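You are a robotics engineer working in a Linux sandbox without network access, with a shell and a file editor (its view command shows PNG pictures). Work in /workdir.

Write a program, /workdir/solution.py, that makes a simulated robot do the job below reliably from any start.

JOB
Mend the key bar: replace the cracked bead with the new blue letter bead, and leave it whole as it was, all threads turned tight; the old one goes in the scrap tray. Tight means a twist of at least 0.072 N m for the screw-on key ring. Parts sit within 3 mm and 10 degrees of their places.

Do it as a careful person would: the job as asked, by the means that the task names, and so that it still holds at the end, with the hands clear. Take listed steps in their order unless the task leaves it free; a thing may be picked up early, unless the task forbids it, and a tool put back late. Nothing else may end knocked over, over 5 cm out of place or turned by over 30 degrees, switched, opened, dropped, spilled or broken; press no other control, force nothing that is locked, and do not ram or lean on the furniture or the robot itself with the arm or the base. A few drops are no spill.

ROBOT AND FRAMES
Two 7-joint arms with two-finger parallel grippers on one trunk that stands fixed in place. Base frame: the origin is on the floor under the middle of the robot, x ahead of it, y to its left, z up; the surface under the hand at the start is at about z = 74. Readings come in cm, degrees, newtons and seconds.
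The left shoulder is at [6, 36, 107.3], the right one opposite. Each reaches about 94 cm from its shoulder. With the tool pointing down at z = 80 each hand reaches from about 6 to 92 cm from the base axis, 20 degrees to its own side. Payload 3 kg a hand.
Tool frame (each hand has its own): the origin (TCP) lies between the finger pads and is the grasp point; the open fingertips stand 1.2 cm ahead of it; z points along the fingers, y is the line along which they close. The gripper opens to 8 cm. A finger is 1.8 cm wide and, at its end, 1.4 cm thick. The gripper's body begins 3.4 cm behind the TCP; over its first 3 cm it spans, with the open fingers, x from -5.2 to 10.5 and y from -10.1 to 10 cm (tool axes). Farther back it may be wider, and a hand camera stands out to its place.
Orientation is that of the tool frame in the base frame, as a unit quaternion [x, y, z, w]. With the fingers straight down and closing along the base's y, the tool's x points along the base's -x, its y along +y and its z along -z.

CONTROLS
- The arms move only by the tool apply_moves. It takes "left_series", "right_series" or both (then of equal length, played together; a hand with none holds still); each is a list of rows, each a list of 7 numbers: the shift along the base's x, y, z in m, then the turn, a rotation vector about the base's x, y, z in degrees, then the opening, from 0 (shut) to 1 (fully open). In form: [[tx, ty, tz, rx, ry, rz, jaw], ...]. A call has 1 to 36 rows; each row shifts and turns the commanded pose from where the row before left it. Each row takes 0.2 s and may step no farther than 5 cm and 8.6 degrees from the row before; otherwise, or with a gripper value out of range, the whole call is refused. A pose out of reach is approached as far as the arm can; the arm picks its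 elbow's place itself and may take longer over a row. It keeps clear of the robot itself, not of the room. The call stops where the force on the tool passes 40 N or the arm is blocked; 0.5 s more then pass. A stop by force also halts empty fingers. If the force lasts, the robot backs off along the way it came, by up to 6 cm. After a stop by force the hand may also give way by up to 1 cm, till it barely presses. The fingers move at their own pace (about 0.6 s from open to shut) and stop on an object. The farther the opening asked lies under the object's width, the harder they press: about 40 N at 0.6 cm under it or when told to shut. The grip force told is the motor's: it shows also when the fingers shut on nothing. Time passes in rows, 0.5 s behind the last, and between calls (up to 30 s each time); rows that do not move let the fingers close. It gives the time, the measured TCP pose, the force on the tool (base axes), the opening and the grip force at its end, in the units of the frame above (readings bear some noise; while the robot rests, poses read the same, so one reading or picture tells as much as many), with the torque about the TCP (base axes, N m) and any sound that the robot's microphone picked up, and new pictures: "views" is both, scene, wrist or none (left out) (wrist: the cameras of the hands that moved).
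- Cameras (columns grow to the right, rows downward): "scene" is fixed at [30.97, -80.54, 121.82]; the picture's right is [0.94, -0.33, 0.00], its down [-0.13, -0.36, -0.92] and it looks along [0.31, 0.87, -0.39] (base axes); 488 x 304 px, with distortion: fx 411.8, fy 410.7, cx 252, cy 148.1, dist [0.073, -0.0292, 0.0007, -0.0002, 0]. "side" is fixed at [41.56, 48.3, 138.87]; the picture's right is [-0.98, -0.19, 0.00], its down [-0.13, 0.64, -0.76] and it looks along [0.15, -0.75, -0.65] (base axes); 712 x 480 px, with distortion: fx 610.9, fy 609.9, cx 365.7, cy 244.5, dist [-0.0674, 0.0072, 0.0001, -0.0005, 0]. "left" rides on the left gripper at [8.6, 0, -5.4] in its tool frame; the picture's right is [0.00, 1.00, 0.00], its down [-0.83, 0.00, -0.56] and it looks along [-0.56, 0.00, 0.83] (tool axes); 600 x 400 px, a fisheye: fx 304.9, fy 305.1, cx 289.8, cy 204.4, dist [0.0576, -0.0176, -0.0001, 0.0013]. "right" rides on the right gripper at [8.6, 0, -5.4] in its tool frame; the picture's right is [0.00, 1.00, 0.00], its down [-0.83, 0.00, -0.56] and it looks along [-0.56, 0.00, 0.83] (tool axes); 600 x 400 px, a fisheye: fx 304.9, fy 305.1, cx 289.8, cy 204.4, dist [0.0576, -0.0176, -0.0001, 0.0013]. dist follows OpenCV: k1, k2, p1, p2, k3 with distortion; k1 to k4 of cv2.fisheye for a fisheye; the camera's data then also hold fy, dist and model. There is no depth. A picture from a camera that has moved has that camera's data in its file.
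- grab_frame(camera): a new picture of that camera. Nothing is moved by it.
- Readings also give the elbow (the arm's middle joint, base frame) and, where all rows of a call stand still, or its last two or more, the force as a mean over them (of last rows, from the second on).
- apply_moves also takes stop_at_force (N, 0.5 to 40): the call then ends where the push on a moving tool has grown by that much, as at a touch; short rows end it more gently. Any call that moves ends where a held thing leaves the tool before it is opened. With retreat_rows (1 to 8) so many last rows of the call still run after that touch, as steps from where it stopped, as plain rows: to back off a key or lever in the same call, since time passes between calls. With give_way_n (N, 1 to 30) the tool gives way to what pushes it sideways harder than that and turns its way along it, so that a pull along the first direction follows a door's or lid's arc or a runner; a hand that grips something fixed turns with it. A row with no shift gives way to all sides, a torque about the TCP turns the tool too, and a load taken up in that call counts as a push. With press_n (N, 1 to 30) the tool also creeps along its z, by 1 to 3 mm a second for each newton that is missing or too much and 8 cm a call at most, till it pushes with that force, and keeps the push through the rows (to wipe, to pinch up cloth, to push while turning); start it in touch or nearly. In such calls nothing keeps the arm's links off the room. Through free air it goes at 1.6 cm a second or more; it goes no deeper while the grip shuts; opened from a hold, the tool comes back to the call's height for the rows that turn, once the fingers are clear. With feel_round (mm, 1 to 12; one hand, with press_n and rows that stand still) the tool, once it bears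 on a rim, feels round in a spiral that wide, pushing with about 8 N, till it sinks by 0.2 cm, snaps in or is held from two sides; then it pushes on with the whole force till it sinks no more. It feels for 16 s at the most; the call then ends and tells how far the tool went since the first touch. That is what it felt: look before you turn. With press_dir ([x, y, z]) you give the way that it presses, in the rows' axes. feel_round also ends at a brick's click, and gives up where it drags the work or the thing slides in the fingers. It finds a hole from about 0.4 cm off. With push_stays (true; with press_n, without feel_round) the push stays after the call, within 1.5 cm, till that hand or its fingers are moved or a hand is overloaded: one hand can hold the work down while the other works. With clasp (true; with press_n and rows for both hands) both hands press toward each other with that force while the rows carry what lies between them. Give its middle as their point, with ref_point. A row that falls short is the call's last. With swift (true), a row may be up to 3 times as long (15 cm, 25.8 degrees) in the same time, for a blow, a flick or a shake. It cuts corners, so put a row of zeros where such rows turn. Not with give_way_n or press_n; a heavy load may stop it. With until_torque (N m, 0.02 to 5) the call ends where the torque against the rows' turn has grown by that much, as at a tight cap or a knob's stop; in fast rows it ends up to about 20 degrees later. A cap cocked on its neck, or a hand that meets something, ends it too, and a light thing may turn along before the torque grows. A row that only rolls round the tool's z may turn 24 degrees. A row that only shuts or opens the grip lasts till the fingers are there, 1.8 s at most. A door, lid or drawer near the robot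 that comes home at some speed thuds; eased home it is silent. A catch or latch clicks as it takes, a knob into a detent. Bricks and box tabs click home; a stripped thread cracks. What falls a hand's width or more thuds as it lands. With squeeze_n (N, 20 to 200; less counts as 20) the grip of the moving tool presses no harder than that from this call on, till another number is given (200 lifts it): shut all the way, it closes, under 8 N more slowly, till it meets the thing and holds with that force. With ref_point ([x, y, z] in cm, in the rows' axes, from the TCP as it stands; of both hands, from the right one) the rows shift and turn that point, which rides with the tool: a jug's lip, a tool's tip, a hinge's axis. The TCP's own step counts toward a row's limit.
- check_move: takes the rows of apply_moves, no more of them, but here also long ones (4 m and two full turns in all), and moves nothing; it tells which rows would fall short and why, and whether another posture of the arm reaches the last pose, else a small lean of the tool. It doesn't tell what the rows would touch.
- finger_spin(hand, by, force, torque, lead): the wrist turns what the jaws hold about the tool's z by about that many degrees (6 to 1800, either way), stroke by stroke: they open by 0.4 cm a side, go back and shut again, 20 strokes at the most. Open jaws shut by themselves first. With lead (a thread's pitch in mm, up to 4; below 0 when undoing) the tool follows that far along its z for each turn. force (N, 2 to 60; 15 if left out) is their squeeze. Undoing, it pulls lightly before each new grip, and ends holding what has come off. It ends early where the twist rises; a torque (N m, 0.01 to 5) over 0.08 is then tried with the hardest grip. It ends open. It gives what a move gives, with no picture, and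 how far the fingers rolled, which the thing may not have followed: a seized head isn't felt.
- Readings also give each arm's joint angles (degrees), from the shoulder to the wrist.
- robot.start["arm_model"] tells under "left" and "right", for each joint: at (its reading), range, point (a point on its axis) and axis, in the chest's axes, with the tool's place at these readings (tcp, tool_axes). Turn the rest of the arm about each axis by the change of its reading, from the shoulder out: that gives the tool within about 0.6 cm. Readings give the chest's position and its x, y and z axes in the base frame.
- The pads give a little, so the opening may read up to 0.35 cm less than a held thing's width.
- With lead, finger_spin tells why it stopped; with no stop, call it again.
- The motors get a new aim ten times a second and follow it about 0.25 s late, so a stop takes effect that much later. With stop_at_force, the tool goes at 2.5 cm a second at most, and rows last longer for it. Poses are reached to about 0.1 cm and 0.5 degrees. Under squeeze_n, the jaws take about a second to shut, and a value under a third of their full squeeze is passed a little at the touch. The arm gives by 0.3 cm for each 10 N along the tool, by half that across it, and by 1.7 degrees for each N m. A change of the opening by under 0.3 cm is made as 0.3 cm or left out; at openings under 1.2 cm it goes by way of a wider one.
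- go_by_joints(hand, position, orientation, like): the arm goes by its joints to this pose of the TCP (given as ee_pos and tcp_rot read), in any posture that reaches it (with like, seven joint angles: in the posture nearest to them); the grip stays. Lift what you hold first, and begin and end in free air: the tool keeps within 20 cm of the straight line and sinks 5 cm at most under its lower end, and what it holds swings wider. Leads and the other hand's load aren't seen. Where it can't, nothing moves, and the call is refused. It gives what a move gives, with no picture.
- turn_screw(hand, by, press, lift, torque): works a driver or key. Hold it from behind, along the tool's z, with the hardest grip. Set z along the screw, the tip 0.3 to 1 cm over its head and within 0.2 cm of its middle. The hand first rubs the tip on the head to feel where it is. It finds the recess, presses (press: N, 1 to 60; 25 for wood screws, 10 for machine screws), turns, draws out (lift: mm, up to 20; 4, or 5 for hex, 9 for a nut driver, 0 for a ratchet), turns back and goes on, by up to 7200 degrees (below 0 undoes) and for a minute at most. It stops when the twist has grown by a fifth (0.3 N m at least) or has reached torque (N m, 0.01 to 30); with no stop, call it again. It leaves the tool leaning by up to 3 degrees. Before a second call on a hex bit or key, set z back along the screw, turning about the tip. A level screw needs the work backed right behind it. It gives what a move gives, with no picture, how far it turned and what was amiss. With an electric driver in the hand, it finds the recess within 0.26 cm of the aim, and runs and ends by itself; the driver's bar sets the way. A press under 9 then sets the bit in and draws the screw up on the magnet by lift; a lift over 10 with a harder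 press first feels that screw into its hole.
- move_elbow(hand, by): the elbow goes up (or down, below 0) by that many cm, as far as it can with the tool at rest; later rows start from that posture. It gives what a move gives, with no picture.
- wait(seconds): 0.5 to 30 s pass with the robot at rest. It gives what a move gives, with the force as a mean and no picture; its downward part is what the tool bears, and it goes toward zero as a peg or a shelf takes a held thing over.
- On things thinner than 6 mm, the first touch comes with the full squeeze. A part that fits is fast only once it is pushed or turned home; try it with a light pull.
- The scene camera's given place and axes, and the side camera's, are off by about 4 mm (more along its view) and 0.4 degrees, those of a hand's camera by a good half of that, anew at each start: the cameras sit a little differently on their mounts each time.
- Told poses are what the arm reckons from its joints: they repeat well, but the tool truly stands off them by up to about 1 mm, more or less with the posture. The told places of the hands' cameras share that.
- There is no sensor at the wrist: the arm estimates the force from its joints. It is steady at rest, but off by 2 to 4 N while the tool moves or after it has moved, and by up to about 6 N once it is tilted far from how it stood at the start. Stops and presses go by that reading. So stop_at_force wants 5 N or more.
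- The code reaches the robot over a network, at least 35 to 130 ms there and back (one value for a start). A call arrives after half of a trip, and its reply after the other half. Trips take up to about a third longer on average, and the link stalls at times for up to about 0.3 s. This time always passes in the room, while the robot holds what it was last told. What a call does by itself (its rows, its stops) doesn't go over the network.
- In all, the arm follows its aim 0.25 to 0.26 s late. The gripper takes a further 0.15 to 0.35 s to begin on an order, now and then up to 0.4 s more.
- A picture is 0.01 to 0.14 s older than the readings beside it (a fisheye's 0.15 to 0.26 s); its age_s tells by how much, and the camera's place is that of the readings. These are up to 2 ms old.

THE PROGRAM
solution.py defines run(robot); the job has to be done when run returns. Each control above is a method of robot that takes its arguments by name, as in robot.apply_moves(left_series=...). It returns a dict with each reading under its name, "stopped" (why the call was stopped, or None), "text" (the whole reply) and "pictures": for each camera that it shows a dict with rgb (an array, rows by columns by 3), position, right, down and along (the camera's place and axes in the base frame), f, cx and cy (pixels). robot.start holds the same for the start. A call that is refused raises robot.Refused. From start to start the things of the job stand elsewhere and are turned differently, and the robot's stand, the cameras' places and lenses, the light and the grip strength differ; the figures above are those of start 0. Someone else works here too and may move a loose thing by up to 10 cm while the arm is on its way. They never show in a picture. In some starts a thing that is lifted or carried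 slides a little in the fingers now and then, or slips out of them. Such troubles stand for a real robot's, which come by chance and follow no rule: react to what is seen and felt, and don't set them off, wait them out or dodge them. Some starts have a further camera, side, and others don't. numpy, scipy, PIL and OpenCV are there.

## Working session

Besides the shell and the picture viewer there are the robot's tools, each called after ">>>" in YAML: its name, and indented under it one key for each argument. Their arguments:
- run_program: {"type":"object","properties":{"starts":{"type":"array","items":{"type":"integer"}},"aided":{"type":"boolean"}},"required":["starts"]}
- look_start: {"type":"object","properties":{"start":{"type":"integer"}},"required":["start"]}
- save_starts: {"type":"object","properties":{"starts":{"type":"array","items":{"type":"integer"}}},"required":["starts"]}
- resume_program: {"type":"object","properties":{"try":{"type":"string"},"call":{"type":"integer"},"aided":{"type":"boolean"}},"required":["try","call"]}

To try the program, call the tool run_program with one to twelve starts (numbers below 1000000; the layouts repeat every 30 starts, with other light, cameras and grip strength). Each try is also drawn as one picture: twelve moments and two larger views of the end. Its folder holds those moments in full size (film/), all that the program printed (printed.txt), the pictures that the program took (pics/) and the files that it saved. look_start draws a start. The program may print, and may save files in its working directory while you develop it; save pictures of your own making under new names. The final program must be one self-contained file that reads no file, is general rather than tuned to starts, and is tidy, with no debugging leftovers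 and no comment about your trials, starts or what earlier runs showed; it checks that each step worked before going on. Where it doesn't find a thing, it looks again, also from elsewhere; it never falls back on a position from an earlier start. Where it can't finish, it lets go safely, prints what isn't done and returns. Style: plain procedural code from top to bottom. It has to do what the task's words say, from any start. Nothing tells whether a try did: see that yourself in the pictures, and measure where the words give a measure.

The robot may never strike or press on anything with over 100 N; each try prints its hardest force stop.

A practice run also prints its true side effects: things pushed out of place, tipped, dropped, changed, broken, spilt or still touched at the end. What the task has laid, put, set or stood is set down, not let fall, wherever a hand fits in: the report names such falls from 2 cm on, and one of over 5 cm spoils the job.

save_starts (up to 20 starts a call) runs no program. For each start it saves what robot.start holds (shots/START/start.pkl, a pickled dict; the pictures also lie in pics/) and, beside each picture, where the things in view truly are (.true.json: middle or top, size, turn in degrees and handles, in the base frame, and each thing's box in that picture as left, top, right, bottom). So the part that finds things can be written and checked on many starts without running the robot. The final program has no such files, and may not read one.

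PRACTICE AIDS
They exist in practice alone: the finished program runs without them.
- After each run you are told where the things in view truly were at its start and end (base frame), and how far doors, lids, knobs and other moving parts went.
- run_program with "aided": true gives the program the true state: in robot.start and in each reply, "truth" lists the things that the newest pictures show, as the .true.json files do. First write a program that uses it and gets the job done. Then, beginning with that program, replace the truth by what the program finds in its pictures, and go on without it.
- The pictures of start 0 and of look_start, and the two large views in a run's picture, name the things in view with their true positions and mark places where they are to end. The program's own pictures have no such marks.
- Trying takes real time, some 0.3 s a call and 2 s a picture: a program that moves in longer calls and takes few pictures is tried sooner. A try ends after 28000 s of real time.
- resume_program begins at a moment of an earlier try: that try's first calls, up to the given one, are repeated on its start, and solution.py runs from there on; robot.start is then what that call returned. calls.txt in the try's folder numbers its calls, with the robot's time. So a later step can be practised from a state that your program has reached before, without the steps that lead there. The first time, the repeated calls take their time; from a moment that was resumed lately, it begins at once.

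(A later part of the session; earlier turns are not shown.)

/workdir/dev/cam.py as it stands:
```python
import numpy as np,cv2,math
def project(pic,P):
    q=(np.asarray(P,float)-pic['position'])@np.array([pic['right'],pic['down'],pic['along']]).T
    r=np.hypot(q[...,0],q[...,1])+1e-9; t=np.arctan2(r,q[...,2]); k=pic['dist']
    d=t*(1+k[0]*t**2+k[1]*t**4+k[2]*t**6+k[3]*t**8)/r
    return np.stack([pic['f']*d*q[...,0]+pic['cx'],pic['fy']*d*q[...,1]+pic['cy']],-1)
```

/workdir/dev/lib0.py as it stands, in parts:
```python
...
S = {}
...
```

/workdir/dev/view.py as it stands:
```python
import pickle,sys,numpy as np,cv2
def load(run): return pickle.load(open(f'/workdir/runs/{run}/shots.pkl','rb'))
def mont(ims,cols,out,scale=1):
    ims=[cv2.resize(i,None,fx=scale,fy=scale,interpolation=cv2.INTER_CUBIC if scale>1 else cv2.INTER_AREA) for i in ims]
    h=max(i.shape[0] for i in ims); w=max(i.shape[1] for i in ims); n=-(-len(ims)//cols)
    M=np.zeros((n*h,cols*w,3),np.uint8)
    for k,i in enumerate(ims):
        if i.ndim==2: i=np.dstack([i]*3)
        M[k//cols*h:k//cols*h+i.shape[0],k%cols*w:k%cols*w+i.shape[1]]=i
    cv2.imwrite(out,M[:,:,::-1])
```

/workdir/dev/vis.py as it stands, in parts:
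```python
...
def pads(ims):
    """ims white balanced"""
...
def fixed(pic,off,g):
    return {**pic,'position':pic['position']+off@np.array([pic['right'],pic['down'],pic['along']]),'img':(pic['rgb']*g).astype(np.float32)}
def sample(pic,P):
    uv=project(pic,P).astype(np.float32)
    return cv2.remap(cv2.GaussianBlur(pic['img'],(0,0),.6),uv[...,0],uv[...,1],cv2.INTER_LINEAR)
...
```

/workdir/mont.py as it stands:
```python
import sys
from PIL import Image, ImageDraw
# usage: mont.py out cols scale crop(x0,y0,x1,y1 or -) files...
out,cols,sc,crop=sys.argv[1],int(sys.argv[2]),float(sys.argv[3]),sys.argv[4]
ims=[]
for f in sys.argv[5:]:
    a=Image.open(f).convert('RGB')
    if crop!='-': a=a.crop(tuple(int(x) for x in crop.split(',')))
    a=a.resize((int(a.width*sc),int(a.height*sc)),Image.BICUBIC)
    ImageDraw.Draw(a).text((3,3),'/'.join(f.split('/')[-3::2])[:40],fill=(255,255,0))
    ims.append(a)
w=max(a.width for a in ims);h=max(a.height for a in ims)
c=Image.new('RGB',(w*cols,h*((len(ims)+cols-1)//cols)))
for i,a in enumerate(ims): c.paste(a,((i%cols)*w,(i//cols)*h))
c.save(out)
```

```bash
cd /workdir
python3 - <<'E'
import sys; sys.path.insert(0,'dev')
from view import *; from vis import *
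from scipy.spatial.transform import Rotation as Rot
np.set_printoptions(precision=2,suppress=True,linewidth=200)
for s in (32,5):
    o=''
    for q in load(f'009_start{s}'):
        if q['tag'] in('spin','on'):
            y=(Rot.from_quat(q['r']['right_tcp_rot'])*Rot.from_quat([0,1,0,0]).inv()).as_euler('ZYX',degrees=True)[0]
            o+=f" {q['tag']} hand {y:.0f} j7 {q['r']['right_joint angles'][6]:.0f} ring {[t['yaw'] for t in q['truth'] if 'ring' in t['name']][:1]} |"
    print(o)
ims=[]
X,Y=np.meshgrid(np.arange(30,110,.25),np.arange(-50,32,.25),indexing='ij')
for s in (63,66,77,84):
    SH=load(f'010_start{s}'); P=[q['pic'] for q in SH[:4]]
    g=1/np.median(P[1]['rgb'][20:280,200:400].reshape(-1,3),0)
    for p in (P[1],P[3]):
        p=fixed(p,np.zeros(3),g); ims.append(np.clip(sample(p,np.dstack([X,Y,X*0+74]))*190,0,255).astype(np.uint8)[::-1,::-1])
mont(ims,4,'v/a.png')
E
```

```text
 on hand -180 j7 -136 ring [95.0] | on hand -180 j7 -136 ring [117.0] | on hand 180 j7 -136 ring [148.0] | on hand 180 j7 -135 ring [150.0] | on hand 180 j7 -136 ring [152.0] | spin hand -0 j7 28 ring [-26.0] | spin hand -0 j7 28 ring [156.0] | spin hand -0 j7 27 ring [-23.0] | spin hand -0 j7 27 ring [158.0] | spin hand 94 j7 -59 ring [23.0] |
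 on hand 180 j7 -138 ring [71.0] | on hand -180 j7 -139 ring [73.0] | on hand 180 j7 -138 ring [71.0] | on hand -180 j7 -139 ring [71.0] | on hand -180 j7 -138 ring [69.0] | spin hand 0 j7 22 ring [-111.0] | spin hand 0 j7 20 ring [55.0] | spin hand 68 j7 -42 ring [-129.0] |
```

View /workdir/v/a.png

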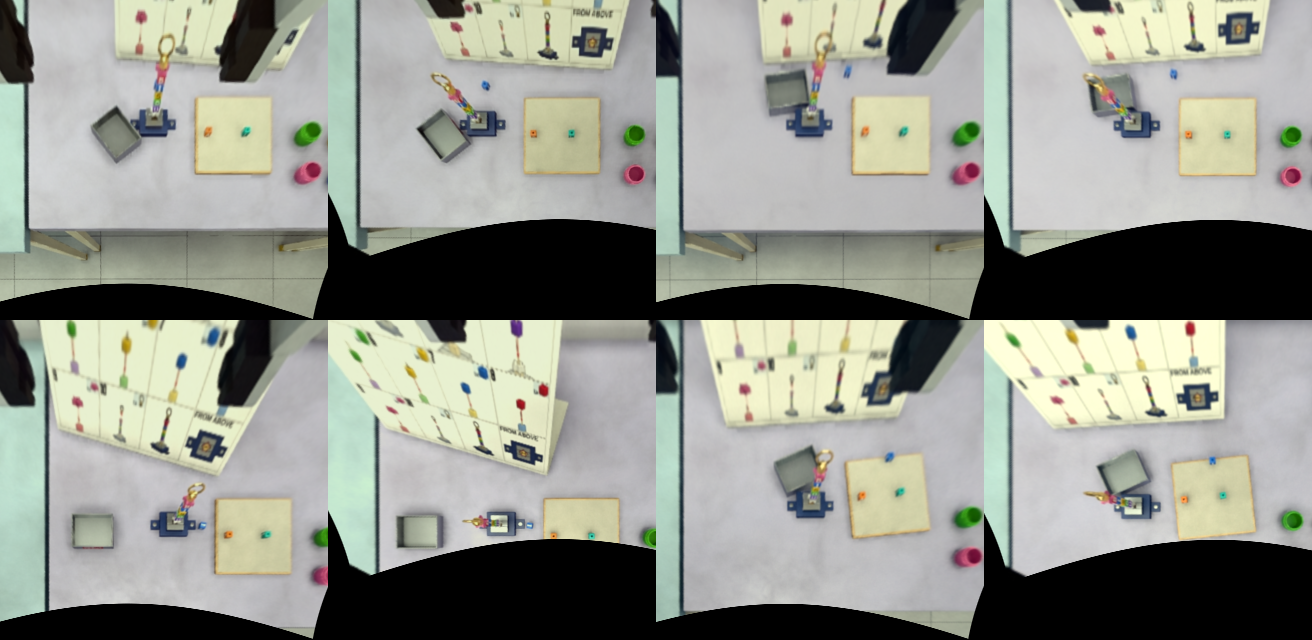

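```bash
cd /workdir && python3 - <<'E'
import sys; sys.path.insert(0,'dev')
from view import *
for s in (32,5,2,35,26,25,37):
    o=f'{s}: '
    for q in load(f'009_start{s}'):
        if q['tag'] in('spin','on','enter screw-on key ring','end') and (s in(32,5) or q['tag']=='end'):
            T=sorted([t for t in q['truth'] if 'centre' in t and t['centre'][2]>77 and t['centre'][2]<90 and t['name']!='leaflet'],key=lambda t:t['centre'][2])
            o+=f"\n  {q['tag'][:5]} z{q['r']['right_ee_pos'][2]} g{q['r']['right_finger_gap']} "+' '.join(f"{t['name'][:2]}{t['yaw']:.0f}@{t['foot_top_z'][0]}" for t in T if t['name'][:2] in('sc','st','be') or t['centre'][2]>84)
    print(o)
E
```

```text
32: 
  enter z87.92 g1.41 be-89@75.2 le-89@83.7 st-94@85.1 sc-100@86.4
  on z87.77 g1.43 be-87@75.6 le-79@84.1 st-95@85.5 sc95@86.8
  on z87.78 g1.39 be-88@75.7 le-53@84.1 st-67@85.5 sc117@86.8
  on z87.77 g1.41 be-87@75.2 le-28@83.7 st-43@85.1 sc148@86.3
  on z87.81 g1.41 be-93@75.2 le-35@83.7 st-50@85.1 sc150@86.2
  on z87.81 g1.41 be-94@75.2 le-35@83.7 st-50@85.1 sc152@86.1
  spin z87.78 g2.39 be-93@75.2 le-35@83.7 st-50@85.1 sc-26@86.1
  spin z87.62 g2.38 be-94@75.2 le-36@83.7 st-51@85.1 sc156@86.1
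  spin z87.57 g2.26 be-93@75.2 le-35@83.7 st-50@85.1 sc-23@86.0
  spin z87.54 g2.26 be-94@75.2 le-36@83.7 st-51@85.1 sc158@86.0
  spin z87.48 g2.26 be-92@75.2 le-62@83.7 st-78@85.1 sc23@85.9
  end z94.01 g3.57 be-92@75.2 le-62@83.7 st-78@85.1 sc23@86.0
5: 
  enter z88.02 g1.36 be-88@75.2 le-87@83.7 st-80@85.1 sc-106@86.4
  on z87.86 g1.36 be-93@75.8 le-109@84.2 st-104@85.6 sc71@86.9
  on z87.92 g2.35 be-93@75.2 le-110@83.7 st-101@85.1 sc73@86.3
  on z87.91 g2.37 be-94@75.2 le-112@83.7 st-102@85.1 sc71@86.2
  on z87.91 g2.38 be-94@75.2 le-112@83.7 st-102@85.1 sc71@86.1
  on z87.89 g2.39 be-91@75.2 le-109@83.7 st-100@85.1 sc69@86.1
  spin z87.87 g3.78 be-93@75.2 le-112@83.7 st-102@85.1 sc-111@86.0
  spin z87.61 g2.44 be-93@75.2 le-174@83.7 st-167@85.1 sc55@86.0
  spin z87.53 g2.37 be-91@75.2 le-177@83.7 st-170@85.1 sc-129@86.0
  end z93.95 g3.56 le-177@83.7 st-170@85.1 sc-129@86.0
2: 
  end z93.99 g3.59 be-90@75.2 le-78@83.7 st-73@85.1
35: 
  end z93.95 g3.6 be-90@75.2 le-84@83.7 st-74@85.1
26: 
  end z93.99 g3.6 be-90@75.2 le-90@83.7 st-96@85.1
25: 
  end z93.98 g3.58 be-94@75.2 le-93@83.7 st-100@85.1
37: 
  end z94.0 g3.6 be-91@75.2 le-86@83.7 st-78@85.1
```

```bash
cd /workdir && python3 - <<'E'
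import pickle,numpy as np
np.set_printoptions(precision=2,suppress=True,linewidth=200)
A=[pickle.load(open(f'shots/{s}/start.pkl','rb')) for s in range(30)]
for k in ('right_ee_pos','left_ee_pos','chest position','right_tcp_rot','left_tcp_rot','right_finger_gap'):
    a=np.array([S[k] for S in A]); print(k,a.min(0),a.max(0))
m=A[0]['arm_model']['right']; print(type(m), list(m) if isinstance(m,dict) else len(m)); print(str(m)[:420])
E
python3 mont.py v/a.png 2 1 - start0/pics/000_side.png runs/010_start71/film/05*.png
```

```text
right_ee_pos [ 44.14 -44.27 104.38] [ 60.76 -15.64 115.  ]
left_ee_pos [ 33.4    0.61 104.32] [ 66.62  30.11 114.82]
chest position [ -0.02  -0.02 107.28] [  0.02   0.02 107.32]
right_tcp_rot [-0.  1. -0. -0.] [0. 1. 0. 0.]
left_tcp_rot [-0.  1. -0. -0.] [0. 1. 0. 0.]
right_finger_gap 7.99 8.01
<class 'dict'> ['at', 'range', 'point', 'axis', 'slides', 'tcp', 'tool_axes']
{'at': [0.98, -24.99, 0.34, 147.32, 0.21, 57.64, 1.18], 'range': [[-164.0, 164.0], [-99.0, 99.0], [-164.0, 164.0], [6.0, 174.0], [-164.0, 164.0], [-33.0, 179.0], [-209.0, 119.0]], 'point': [[6.0, -36.0, 0.0], [6.0, -36.0, 0.0], [-7.35, -36.23, 28.64], [0.13, -36.05, 32.13], [36.98, -35.26, 18.56], [36.98, -35.26, 18.56], [45.78, -35.07, 7.87]], 'axis': [[0.0, 0.0, 1.0], [-0.017, 0.9999, 0.0], [-0.4224, -0.0072, 0.906
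```

View /workdir/v/a.png

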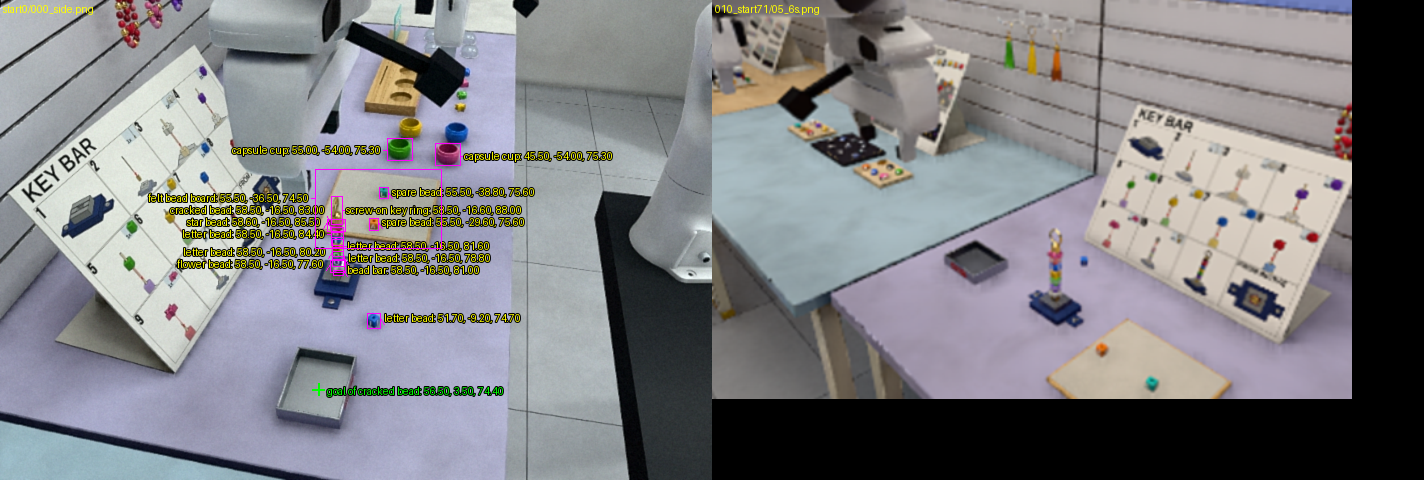

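```bash
cd /workdir
cat > dev/a_head.py <<'E'
"""Mend the key bar: swap its cracked bead for the new blue one.

Lengths are in cm, angles in degrees, all in the base frame. A part's pose is
(x, y, height of its underside, yaw). A hand's pose is (x, y, z, yaw, lean):
at yaw 0 its camera is on the robot's side, and a positive lean tips the
fingers toward the camera's side, which lifts the camera.
"""
import math
import time

import cv2
import numpy as np
from scipy.optimize import least_squares
from scipy.spatial.transform import Rotation

TABLE = 74.0
BOARD = TABLE + 0.9
TRAY_FLOOR = TABLE + 0.4
TRAY_RIM = TABLE + 2.2
TRAY_HALF = np.array([5.0, 4.0])
ROD_TOP = TABLE + 12.7
THREAD_START = TABLE + 12.35
SEAT = {'blue': TABLE + 8.3, 'red': TABLE + 9.7, 'star': TABLE + 11.1, 'ring': TABLE + 12.0}
OVER_ROD = ROD_TOP + 2.9
OVER_RING = ROD_TOP + 6.0
HIGH = TABLE + 36.0
SURVEY = [(50, 0), (66, 0), (66, -26), (50, -26)]
REST = {'left': (42, 36), 'right': (42, -36)}

# For each kind of part: hue, spread of hue and least saturation with the table taken as grey,
# the turn that leaves it looking the same, its width in the jaws and the TCP's height over its underside.
COLOUR = {'ring': (42, 17, 0.33), 'star': (335, 22, 0.34), 'red': (357, 20, 0.45), 'blue': (208, 20, 0.47)}
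PERIOD = {'ring': 180, 'star': 72, 'red': 90, 'blue': 90}
WIDTH = {'ring': 1.41, 'star': 2.26, 'red': 1.35, 'blue': 1.35}
GRIP_HEIGHT = {'ring': 1.62, 'star': 1.45, 'red': 1.45, 'blue': 1.45}
STAR_OFF_CENTRE = 0.12
CLEAR_OF_RING = 3.7
PITCH = 0.07
TIGHT = 0.11

# Middle of a finger pad as the hand camera sees it with the jaws wide open, in the tool frame.
PAD = np.array([0.333, 4.382, 0.155])

state = {}


def circle(count, radius, first=0.0):
    angles = np.radians(first + np.arange(count) * 360 / count)
    return radius * np.stack([np.cos(angles), np.sin(angles)], axis=1)


def prism(outline, low, high):
    return np.array([[x, y, z] for x, y in outline for z in (low, high)])


def block(xs, ys, zs):
    return np.stack(np.meshgrid(xs, ys, zs), axis=-1).reshape(-1, 3)


# Points whose hull is each part's shape, and the directions in which outlines are compared.
CUBE = np.vstack([block((-1, 1), (-1, 1), (-1, 1)) * (0.7 - 0.12 * (1 - axis)) for axis in np.eye(3)]) + (0, 0, 0.7)
HOOP = np.array([[(1.18 + a) * c, b, 2.58 + (1.18 + a) * s] for c, s in circle(28, 1) for a, b in circle(8, 0.17)])
SHAPE = {'ring': np.vstack([prism(circle(20, 0.72), 0, 1.2), HOOP]),
         'star': prism(circle(5, 1.25, -90), 0, 0.7), 'red': CUBE, 'blue': CUBE}
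COMPASS = circle(24, 1)
FRINGE = 0.8


def heading(yaw):
    return np.array([math.cos(math.radians(yaw)), math.sin(math.radians(yaw))])


def nearest(yaw, period, wanted):
    return yaw + period * round((wanted - yaw) / period)


def apart(a, b):
    return float(np.linalg.norm(np.asarray(a)[:2] - np.asarray(b)[:2]))


E
cat > dev/b_move.py <<'E'
# ---------------------------------------------------------------- moving

def reading(name):
    return state['readings'][state['hand'] + '_' + name]


def tcp():
    return np.array(reading('ee_pos'), float)


def aim():
    return state['aim'][state['hand']].copy()


def attitude(yaw, lean):
    return Rotation.from_euler('ZY', [yaw, lean + 180], degrees=True)


def take_aim_from_readings(yaw_near):
    """Notes the measured pose as the commanded one, as the robot does after a stop."""
    turn = Rotation.from_quat(reading('tcp_rot'))
    yaw, lean, _ = (turn * attitude(0, 0).inv()).as_euler('ZYX', degrees=True)
    state['aim'][state['hand']] = np.array([*tcp(), nearest(yaw, 360, yaw_near), lean])
    state['turn'][state['hand']] = turn


def rows_to(goal, gap, step, turn_step):
    """Rows along the straight way from the commanded pose to the goal, with shifts in whole tenths of a mm."""
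    start, before = aim(), state['turn'][state['hand']]
    change = goal - start
    askew = (before * attitude(*start[3:]).inv()).as_rotvec()
    if np.abs(change[[0, 1, 2, 4]]).max() < 0.005 and abs(start[4]) < 0.01 and np.linalg.norm(askew) < 1e-4:
        turn_step = max(turn_step, 22.5)
    turn = np.linalg.norm(change[3:]) + math.degrees(np.linalg.norm(askew))
    count = max(1, math.ceil(np.linalg.norm(change[:3]) / step), math.ceil(turn / turn_step - 1e-6))
    shares = np.arange(count + 1) / count
    shifts = np.diff(np.round(np.outer(shares, change[:3]), 2), axis=0) / 100
    rows = []
    for share, shift in zip(shares[1:], shifts):
        after = Rotation.from_rotvec(askew * (1 - share)) * attitude(*(start + share * change)[3:])
        rows.append([*shift.round(4).tolist(), *(after * before.inv()).as_rotvec(degrees=True).tolist(), gap / 8])
        before = after
    return rows


def move(xy=None, z=None, yaw=None, lean=None, gap=None, step=3.0, guard=None):
    """Moves the hand straight; what is left out stays. Gives the reason for a stop, or None."""
    hand, goal = state['hand'], aim()
    for index, value in ((slice(0, 2), xy), (2, z), (3, yaw), (4, lean)):
        if value is not None:
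            goal[index] = value
    if gap is not None:
        state['gap'][hand] = float(gap)
    rows = rows_to(goal, state['gap'][hand], step, 8.0)
    options = {'stop_at_force': guard} if guard else {}
    start = aim()
    for first in range(0, len(rows), 36):
        reply = state['robot'].apply_moves(**{hand + '_series': rows[first:first + 36]}, **options)
        state['readings'].update(reply)
        if reply['stopped']:
            if 'as far along' in reply['stopped']:
                state['aim'][hand][2] = tcp()[2]
            else:
                take_aim_from_readings((start[3] + goal[3]) / 2)
            return reply['stopped']
    state['aim'][hand], state['turn'][hand] = goal, attitude(*goal[3:])
    return None


def go(**goal):
    """A move through free air, taken up again if it is interrupted."""
    for _ in range(3):
        if not move(**goal):
            return
    raise RuntimeError('the arm is blocked')


def lower(z, step=0.5):
    """Goes down by feel; tells whether the hand got there. A stop without a lasting push is passed over."""
    for _ in range(3):
        if not move(z=z, step=step, guard=7):
            return True
        touched = tcp()[2]
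        if touched < z + 0.08:
            return True
        move(z=max(z, touched - 0.25), step=0.06, guard=7)
        if tcp()[2] > touched - 0.1:
            return False
    return False


def travel(xy, yaw=None, lean=0.0, gap=None):
    """Goes up, then across to a place over everything on the table."""
    if aim()[2] < state['height'] - 0.05:
        go(z=state['height'])
    go(xy=xy, z=state['height'], yaw=yaw, lean=lean, gap=gap)


def settle(xy):
    """Brings the measured TCP onto xy, ending with a downward step like the descent that follows."""
    for _ in range(3):
        error = np.asarray(xy) - tcp()[:2]
        if np.linalg.norm(error) < 0.04:
            return
        z = aim()[2]
        go(xy=aim()[:2] + error, z=z + 0.15)
        go(z=z)


def holds(kind, slack=0.2):
    return -0.2 < reading('finger_gap') - WIDTH[kind] < slack


def shoulder():
    return state['shoulder'][state['hand']]


def bearing(xy):
    return math.degrees(math.atan2(xy[1] - shoulder()[1], xy[0] - shoulder()[0]))


def within_reach(pose):
    """Whether the arm's lengths and its last joint allow this pose."""
    axis = attitude(*pose[3:]).apply([0, 0, 1])
    way = pose[:3] - 20.7 * axis - shoulder()
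    along = way @ axis
    low, high = state['roll_range'][state['hand']]
    return (math.hypot(along, np.linalg.norm(way - along * axis) - 8.8) < 71.8
            and low + 12 < bearing(pose) - pose[3] < high - 12)


def arm_agrees(pose):
    rows = rows_to(pose, state['gap'][state['hand']], 10.0, 30.0)
    return 'fall short' not in state['robot'].check_move(**{state['hand'] + '_series': rows})['text']


def rest():
    if aim()[2] < HIGH - 8:
        go(z=max(aim()[2], state['height']))
        go(xy=aim()[:2] - 12 * heading(bearing(aim())), z=HIGH - 8, lean=0)
    go(xy=REST[state['hand']], z=HIGH, yaw=0, lean=0, step=4.0)


def use(hand):
    """Sends the working hand away and goes on with the other."""
    if hand != state['hand']:
        rest()
        state['hand'] = hand
        if hand not in state['lens']:
            survey(SURVEY[:2])


E
cat > dev/c_see.py <<'E'
# ---------------------------------------------------------------- seeing

def distortion(pic, angle):
    return 1 + sum(k * angle ** (2 * n + 2) for n, k in enumerate(pic['dist']))


def axes(pic):
    return np.array([pic['right'], pic['down'], pic['along']])


def project(pic, points):
    seen = (np.asarray(points, float) - pic['position']) @ axes(pic).T
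    radius = np.hypot(seen[..., 0], seen[..., 1]) + 1e-9
    angle = np.arctan2(radius, seen[..., 2])
    scale = angle * distortion(pic, angle) / radius
    return seen[..., :2] * scale[..., None] * (pic['f'], pic['fy']) + (pic['cx'], pic['cy'])


def at_height(pic, pixel, z):
    """The point at height z that this pixel shows."""
    flat = (np.asarray(pixel) - (pic['cx'], pic['cy'])) / (pic['f'], pic['fy'])
    angle = radius = np.linalg.norm(flat) + 1e-9
    for _ in range(6):
        angle = radius / distortion(pic, angle)
    ray = np.array([*(flat * math.sin(angle) / radius), math.cos(angle)]) @ axes(pic)
    return pic['position'] + ray * (z - pic['position'][2]) / min(ray[2], -0.05)


def sample(pic, points, image=None):
    pixels = project(pic, points).astype(np.float32)
    return cv2.remap(pic['image'] if image is None else image, pixels[..., 0], pixels[..., 1], cv2.INTER_LINEAR)


def snapshot():
    time.sleep(0.3)
    return state['robot'].grab_frame(camera=state['hand'])['pictures'][state['hand']]


def develop(pic):
    gain, offset = state['lens'][state['hand']]
    return {**pic, 'position': pic['position'] + offset @ axes(pic),
            'image': cv2.GaussianBlur((pic['rgb'] * gain).astype(np.float32), (0, 0), 0.6)}


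def look():
    return develop(snapshot())


def calibrate(pics):
    """White balance from the table's colour, and the camera's true place from the finger pads."""
    pixels = np.vstack([cv2.blur(pic['rgb'], (5, 5))[10:270:4, 100:500:4].reshape(-1, 3) for pic in pics]) + 1.0
    tint, middle = pixels[:, [0, 2]] / pixels[:, 1:2], np.array([1.03, 1.15])
    for radius in (0.12, 0.08, 0.05, 0.03, 0.03):
        table = (np.linalg.norm(tint - middle, axis=1) < radius) & (pixels[:, 1] > 50)
        middle = np.median(tint[table], axis=0)
    gain = 1 / (np.array([middle[0], 1, middle[1]]) * np.median(pixels[table, 1]))
    pic = pics[-1]
    pads = tcp() + Rotation.from_quat(reading('tcp_rot')).apply([PAD * (1, -1, 1), PAD])
    brightest = cv2.GaussianBlur(np.max([(p['rgb'] * gain).mean(axis=2) for p in pics], axis=0), (0, 0), 0.8)
    seen = []
    for column, row in project(pic, pads).astype(int):
        window = brightest[row - 45:row + 60, column - 45:column + 45]
        dark = window < 0.6 * np.percentile(window, 8) + 0.4 * np.percentile(window, 65)
        dark = cv2.morphologyEx(dark.astype(np.uint8), cv2.MORPH_OPEN, np.ones((5, 5), np.uint8))
        _, _, sizes, centres = cv2.connectedComponentsWithStats(dark)
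        seen.append(centres[1 + np.argmax(sizes[1:, 4])] + (column - 45, row - 45))
    offset = least_squares(lambda o: (project({**pic, 'position': pic['position'] + o @ axes(pic)}, pads) - seen).ravel(),
                           np.zeros(3)).x
    state['lens'][state['hand']] = gain, offset
    note('lens', 1 / gain, offset)  #DEV


def survey(places=SURVEY):
    """Pictures of the whole work place from high up."""
    pics = []
    go(z=max(aim()[2], state['height']))
    for xy in places:
        go(xy=xy, z=HIGH, yaw=0, lean=0, gap=8.0, step=4.0)
        pics.append(snapshot())
    if state['hand'] not in state['lens']:
        calibrate(pics)
    return [develop(pic) for pic in pics]


def hsv(image):
    return cv2.split(cv2.cvtColor(np.maximum(image, 1e-3).astype(np.float32), cv2.COLOR_RGB2HSV))


def coloured(image, kind):
    wanted, spread, least = COLOUR[kind]
    hue, saturation, value = hsv(image)
    off = ((hue - wanted + 180) % 360 - 180) / spread
    return ((saturation * (1 - off ** 2) > least) & (value > 0.06)).astype(np.uint8)


def shape_at(kind, pose):
    c, s = heading(pose[3])
    return SHAPE[kind] @ np.array([[c, s, 0], [-s, c, 0], [0, 0, 1]]) + pose[:3]


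def outline(pic, kind, pose, margin):
    """How far the part's colour reaches in each direction, within a margin (cm) round its expected picture."""
    pixels = project(pic, shape_at(kind, pose))
    if (pixels.min(axis=0) < 2).any() or (pixels.max(axis=0) > np.array(pic['rgb'].shape[1::-1]) - 3).any():
        return None
    margin = 1.5 + margin * pic['f'] / np.linalg.norm(pose[:3] - pic['position'])
    low = np.maximum(pixels.min(axis=0) - margin, 0).astype(int)
    high = (pixels.max(axis=0) + margin).astype(int) + 1
    crop = cv2.resize(pic['image'][low[1]:high[1], low[0]:high[0]], None, fx=3, fy=3, interpolation=cv2.INTER_CUBIC)
    hull = cv2.convexHull(((pixels - low) * 3 + 1).astype(np.int32))
    inside = cv2.fillConvexPoly(np.zeros(crop.shape[:2], np.uint8), hull, 1)
    near = cv2.polylines(inside.copy(), [hull], True, 1, int(6 * margin))
    mask = cv2.morphologyEx(coloured(crop, kind) & near, cv2.MORPH_OPEN, np.ones((4, 4), np.uint8))
    _, labels = cv2.connectedComponents(cv2.dilate(mask, np.ones((9, 9), np.uint8)))
    overlap = np.bincount(labels[(mask & inside) > 0], minlength=1)
    if overlap.max() < 0.12 * inside.sum():
        return None
    points = (np.argwhere((labels == overlap.argmax()) & (mask > 0))[:, ::-1] - 1.5) / 3 + low
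    return (points @ COMPASS.T).max(axis=0) + FRINGE


def fit(pics, kind, guess, free, least_views=1):
    """Fits the free numbers of a part's pose to its outlines. Gives the pose, or None if the part isn't there."""
    pose, free = np.array(guess, float), list(free)
    yaws = np.arange(4) * PERIOD[kind] / 4 if 3 in free else [0]
    for margin in (0.9, 0.25):
        views = [(pic, outline(pic, kind, pose, margin)) for pic in pics]
        views = [view for view in views if view[1] is not None]
        if len(views) < least_views:
            return None

        def misfit(values):
            trial = pose.copy()
            trial[free] = values
            points = shape_at(kind, trial)
            return np.concatenate([(project(pic, points) @ COMPASS.T).max(axis=0) - seen for pic, seen in views])

        best = min((least_squares(misfit, (pose + (0, 0, 0, yaw))[free], loss='soft_l1', f_scale=0.7,
                                  x_scale=np.array([0.1, 0.1, 0.1, 5])[free]) for yaw in yaws), key=lambda r: r.cost)
        pose[free], yaws = best.x, [0]
    pose[3] = nearest(pose[3], PERIOD[kind], guess[3])
    state['misfit'] = np.percentile(np.abs(best.fun), 75), len(views)  #DEV
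    return pose if np.percentile(np.abs(best.fun), 75) < 1.8 else None


def sightings(pics, kind, low, high):
    """Poses of all such parts that two or more pictures show with their undersides between two heights."""
    found, level, middle = [], (low + high) / 2, SHAPE[kind][:, 2].max() / 2
    for pic in pics:
        mask = cv2.morphologyEx(coloured(pic['image'], kind), cv2.MORPH_CLOSE, np.ones((3, 3), np.uint8))
        _, _, sizes, centres = cv2.connectedComponentsWithStats(mask)
        for size, centre in zip(sizes[1:, 4], centres[1:]):
            point = at_height(pic, centre, level + middle)
            area = size * (np.linalg.norm(point - pic['position']) / pic['f']) ** 2
            if size < 8 or not 0.5 < area < 8 or apart(point, pic['position']) > 60 \
                    or any(apart(point, pose) < 1.2 for pose in found):
                continue
            pose = fit(pics, kind, (*point[:2], level, 90), (0, 1, 2, 3), least_views=2)
            if pose is not None and low - 0.6 < pose[2] < high + 0.6 and all(apart(pose, other) > 1 for other in found):
                found.append(pose)
    return found


def hole_direction(pics, pose):
    """None for a cube that stands with its hole upright, else the yaw along which the hole runs."""
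    def darkness(normal, across):
        other = np.cross(normal, across)
        face = pose[:3] + (0, 0, 0.7) + 0.68 * normal
        pic = max(pics, key=lambda p: (p['position'] - face) @ normal / np.linalg.norm(p['position'] - face) ** 2)
        if (pic['position'] - face) @ normal < 0.2 * np.linalg.norm(pic['position'] - face):
            return None
        spots = np.vstack([circle(8, 0.07), circle(8, 0.48)])
        value = sample(pic, (face + spots @ [across, other])[None]).mean(axis=2)[0]
        return 1 - value[:8].mean() / np.median(value[8:])

    up = np.array([0.0, 0.0, 1.0])
    top = darkness(up, np.array([*heading(pose[3]), 0]))
    sides = {yaw: darkness(np.array([*heading(yaw), 0]), up) for yaw in pose[3] + np.arange(4) * 90}
    sides = {yaw: dark for yaw, dark in sides.items() if dark is not None}
    note('hole', top, sides)  #DEV
    if top > 0.15 or not sides:
        return None
    clearest = max(sides, key=lambda yaw: abs(sides[yaw]))
    return clearest if sides[clearest] > 0 else clearest + 90


def plan_view(pics, middle, half, cell, z, test):
    """For a square of cells at height z: the share of the pictures showing a cell in which it passes the test."""
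    steps = np.arange(-half, half + cell / 2, cell)
    xs, ys = np.meshgrid(middle[0] + steps, middle[1] + steps, indexing='ij')
    points = np.dstack([xs, ys, np.full_like(xs, z)])
    passed, shown = np.zeros(xs.shape), np.zeros(xs.shape)
    for pic in pics:
        column, row = np.moveaxis(project(pic, points), -1, 0)
        in_view = (column > 5) & (column < 580) & (row > 3) & (row < 280)
        passed += in_view & test(*hsv(sample(pic, points, cv2.GaussianBlur(pic['image'], (0, 0), 1.0))))
        shown += in_view
    return passed / np.maximum(shown, 1), points[..., :2]


def is_table(hue, saturation, value):
    return (value > 0.3) & ((saturation < 0.055) | ((saturation < 0.25) & (hue > 215) & (hue < 330)))


def is_board(hue, saturation, value):
    return (value > 0.3) & (hue > 35) & (hue < 74) & (saturation > 0.1) & (saturation < 0.6)


def is_paper(hue, saturation, value):
    return (value > 0.7) & (hue > 40) & (hue < 95) & (saturation > 0.07) & (saturation < 0.3)


def is_grey(hue, saturation, value):
    return (value > 0.15) & (hue > 74) & (hue < 135) & (saturation > 0.04) & (saturation < 0.25)


def find_card(pics):
    """The foot of the card behind the bar, as a point and the direction that leads behind it."""
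    share, cells = plan_view(pics, state['rod'] + (14, 0), 24, 0.5, TABLE, is_paper)
    paper = (share > 0.6) & (cells[..., 0] > state['rod'][0] + 7)
    paper = cv2.morphologyEx(paper.astype(np.uint8), cv2.MORPH_OPEN, np.ones((2, 2), np.uint8))
    count, labels, sizes, _ = cv2.connectedComponentsWithStats(cv2.dilate(paper, np.ones((2, 2), np.uint8)))
    if count < 2 or sizes[1:, 4].max() < 600:
        return state['rod'] + (60, 0), heading(0)
    points = cells[labels == 1 + np.argmax(sizes[1:, 4])]
    fronts = {yaw: np.percentile(points @ heading(yaw), 0.5) for yaw in range(-30, 31, 2)}
    yaw = max(fronts, key=lambda y: np.sum(points @ heading(y) < fronts[y] + 1.5))
    return fronts[yaw] * heading(yaw), heading(yaw)


def before_card(xy):
    foot, behind = state['card']
    return (foot - np.asarray(xy)) @ behind


def find_tray(pics, middle, half):
    """The pose of the grey rectangle that has the tray's size, or None."""
    share, cells = plan_view(pics, middle, half, 0.25, TRAY_RIM, is_grey)
    offsets = block(np.arange(-8, 8.1, 0.25), np.arange(-8, 8.1, 0.25), [0])[:, 1::-1]
    best_score, best = 0.55, None
    for yaw in range(0, 180, 5):
        beyond = (np.abs(offsets @ np.array([heading(yaw), heading(yaw + 90)]).T) - TRAY_HALF).max(axis=1)
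        inside, around = beyond < -0.1, (beyond > 0.1) & (beyond < 1.1)
        score = cv2.filter2D(share, -1, (inside / inside.sum() - around / around.sum()).reshape(65, 65),
                             borderType=cv2.BORDER_CONSTANT)
        if score.max() > best_score:
            best_score, best = score.max(), np.array([*cells.reshape(-1, 2)[score.argmax()], TRAY_FLOOR, yaw])
    state['misfit'] = best_score  #DEV
    return best


E
cat > dev/off.py <<'E'
# offline harness: loads the program's parts
import sys,pickle,numpy as np; sys.path.insert(0,'/workdir/dev')
from view import load,mont
np.set_printoptions(precision=2,suppress=True,linewidth=200)
VERB=[0]
def note(*a):
    if VERB[0]: print('   ',*a)
import glob
for f in sorted(glob.glob('/workdir/dev/[a-e]_*.py')): exec(open(f).read())
def setup(SH,tags=('survey','open')):
    state.update(hand='right',lens={})
    Q=[q for q in SH if q['tag'] in tags]; state['readings']=Q[-1]['r']; calibrate([q['pic'] for q in Q])
    return [develop(q['pic']) for q in Q]
def true(SH,name,cond=lambda t:True):
    for q in SH:
        for t in q['truth']:
            if t['name']==name and 'centre' in t and cond(t): return t
E
cat > dev/t5.py <<'E'
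exec(open('/workdir/dev/off.py').read())
for s in (60,63,66,71,74,76,77,64,69,84):
    SH=load(f'010_start{s}'); P=setup(SH); t0=time.time()
    B=np.array(true(SH,'cracked bead')['centre']); N=true(SH,'letter bead',lambda t:t['centre'][2]<77); T=true(SH,'scrap tray'); L=true(SH,'leaflet')
    R=sightings(P,'ring',86,86); state['rod']=B[:2]
    o=f"{s} ring {[r-[*B[:2],86,90] for r in R]}"
    o+=f" new {[r-[*N['centre'][:2],N['foot_top_z'][0],nearest(N['yaw'],90,r[3])] for r in sightings(P,'blue',74,74.9)]}"
    t=find_tray(P,B[:2]+(0,3),28); o+=f" tray {t if t is None else t-[*T['centre'][:2],74.4,nearest(T['yaw'],180,t[3])]} {state['misfit']:.2f}"
    state['card']=find_card(P); o+=f" card {before_card(L['centre'][:2]):.1f} {math.degrees(math.atan2(*state['card'][1][::-1]))-L['yaw']-90:.0f}"
    print(o,f'{time.time()-t0:.1f}s')
    H=[develop(q['pic']) for q in SH if q['tag'][:5]=='hover']
    for r in sightings(H,'blue',74,74.9):
        print('      hover',r-[*N['centre'][:2],N['foot_top_z'][0],nearest(N['yaw'],90,r[3])],'yaw',N['yaw'],N['tilt'],end=' '); r[2]=N['foot_top_z'][0]; r=fit(H,'blue',r,(0,1,3)); VERB[0]=0
        note=lambda *a:print(round(a[1],2),{round(k):round(float(v),2) for k,v in a[2].items()},end=' ') if a[0]=='hole' else 0
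        print(hole_direction(H,r),state['misfit'])
E
python3 dev/t5.py
```

```text
60 ring [array([-0.08, -0.07,  0.1 , -1.11])] new [array([ 0.04,  0.09, -0.15,  2.84])] tray [0. 0. 0. 0.] 0.95 card -9.2 -1 1.2s
      hover [ 0.01 -0.11 -0.07 -0.41] yaw 65.0 0 0.6 {154: -0.55, 244: -0.3} None (np.float64(0.7626412093564667), 2)
63 ring [array([ 0.22, -0.02,  0.02, -2.91])] new [array([ 0.65,  0.16, -0.47, 19.06])] tray [-0.2 -0.1  0.   2. ] 0.89 card -8.5 0 1.3s
      hover [ 0.37  0.03 -0.43  0.84] yaw -20.0 0 0.69 {165: -0.25, 255: -0.98} None (np.float64(1.5890844466419374), 2)
66 ring [] new [] tray [-0.05  0.1   0.    2.  ] 0.66 card -8.5 1 1.7s
      hover [-0.04  0.14 -0.19 -0.16] yaw -104.0 0 0.7 {170: -0.51, 260: -0.69} None (np.float64(1.4886078193680916), 2)
71 ring [] new [array([-0.08, -0.33, -0.28, -4.14])] tray [-0.5 -0.5  0.   0. ] 0.81 card -9.6 -1 1.2s
      hover [ 0.14 -0.09 -0.22  0.78] yaw -139.0 0 0.5 {129: -0.06, 219: -0.84} None (np.float64(1.1479964723551532), 2)
74 ring [array([ 0.2 , -0.14, -0.45, -4.79])] new [array([-0.04, -0.05, -0.27, -2.02])] tray [-0.25 -0.25  0.    0.  ] 0.79 card -9.3 -1 1.2s
      hover [ 0.11  0.14 -0.3   0.57] yaw -137.0 0 0.46 {133: -0.18, 223: -0.43} None (np.float64(1.1370954926224641), 2)
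76 ring [] new [] tray [-0.25 -0.25  0.    0.  ] 0.81 card -8.9 1 0.9s
      hover [-0.01  0.02 -0.15 -2.47] yaw 67.0 90 0.03 {155: 0.26, 245: -0.02} 154.89216490098903 (np.float64(1.5365700968418778), 2)
77 ring [] new [] tray [ 0.   -0.25  0.    0.  ] 0.95 card -9.3 0 1.2sTraceback (most recent call last):
  File "/workdir/dev/t5.py", line 9, in <module>
    state['card']=find_card(P); o+=f" card {before_card(L['centre'][:2]):.1f} {math.degrees(math.atan2(*state['card'][1][::-1]))-L['yaw']-90:.0f}"
                                                        ~^^^^^^^^^^
TypeError: 'NoneType' object is not subscriptable
```

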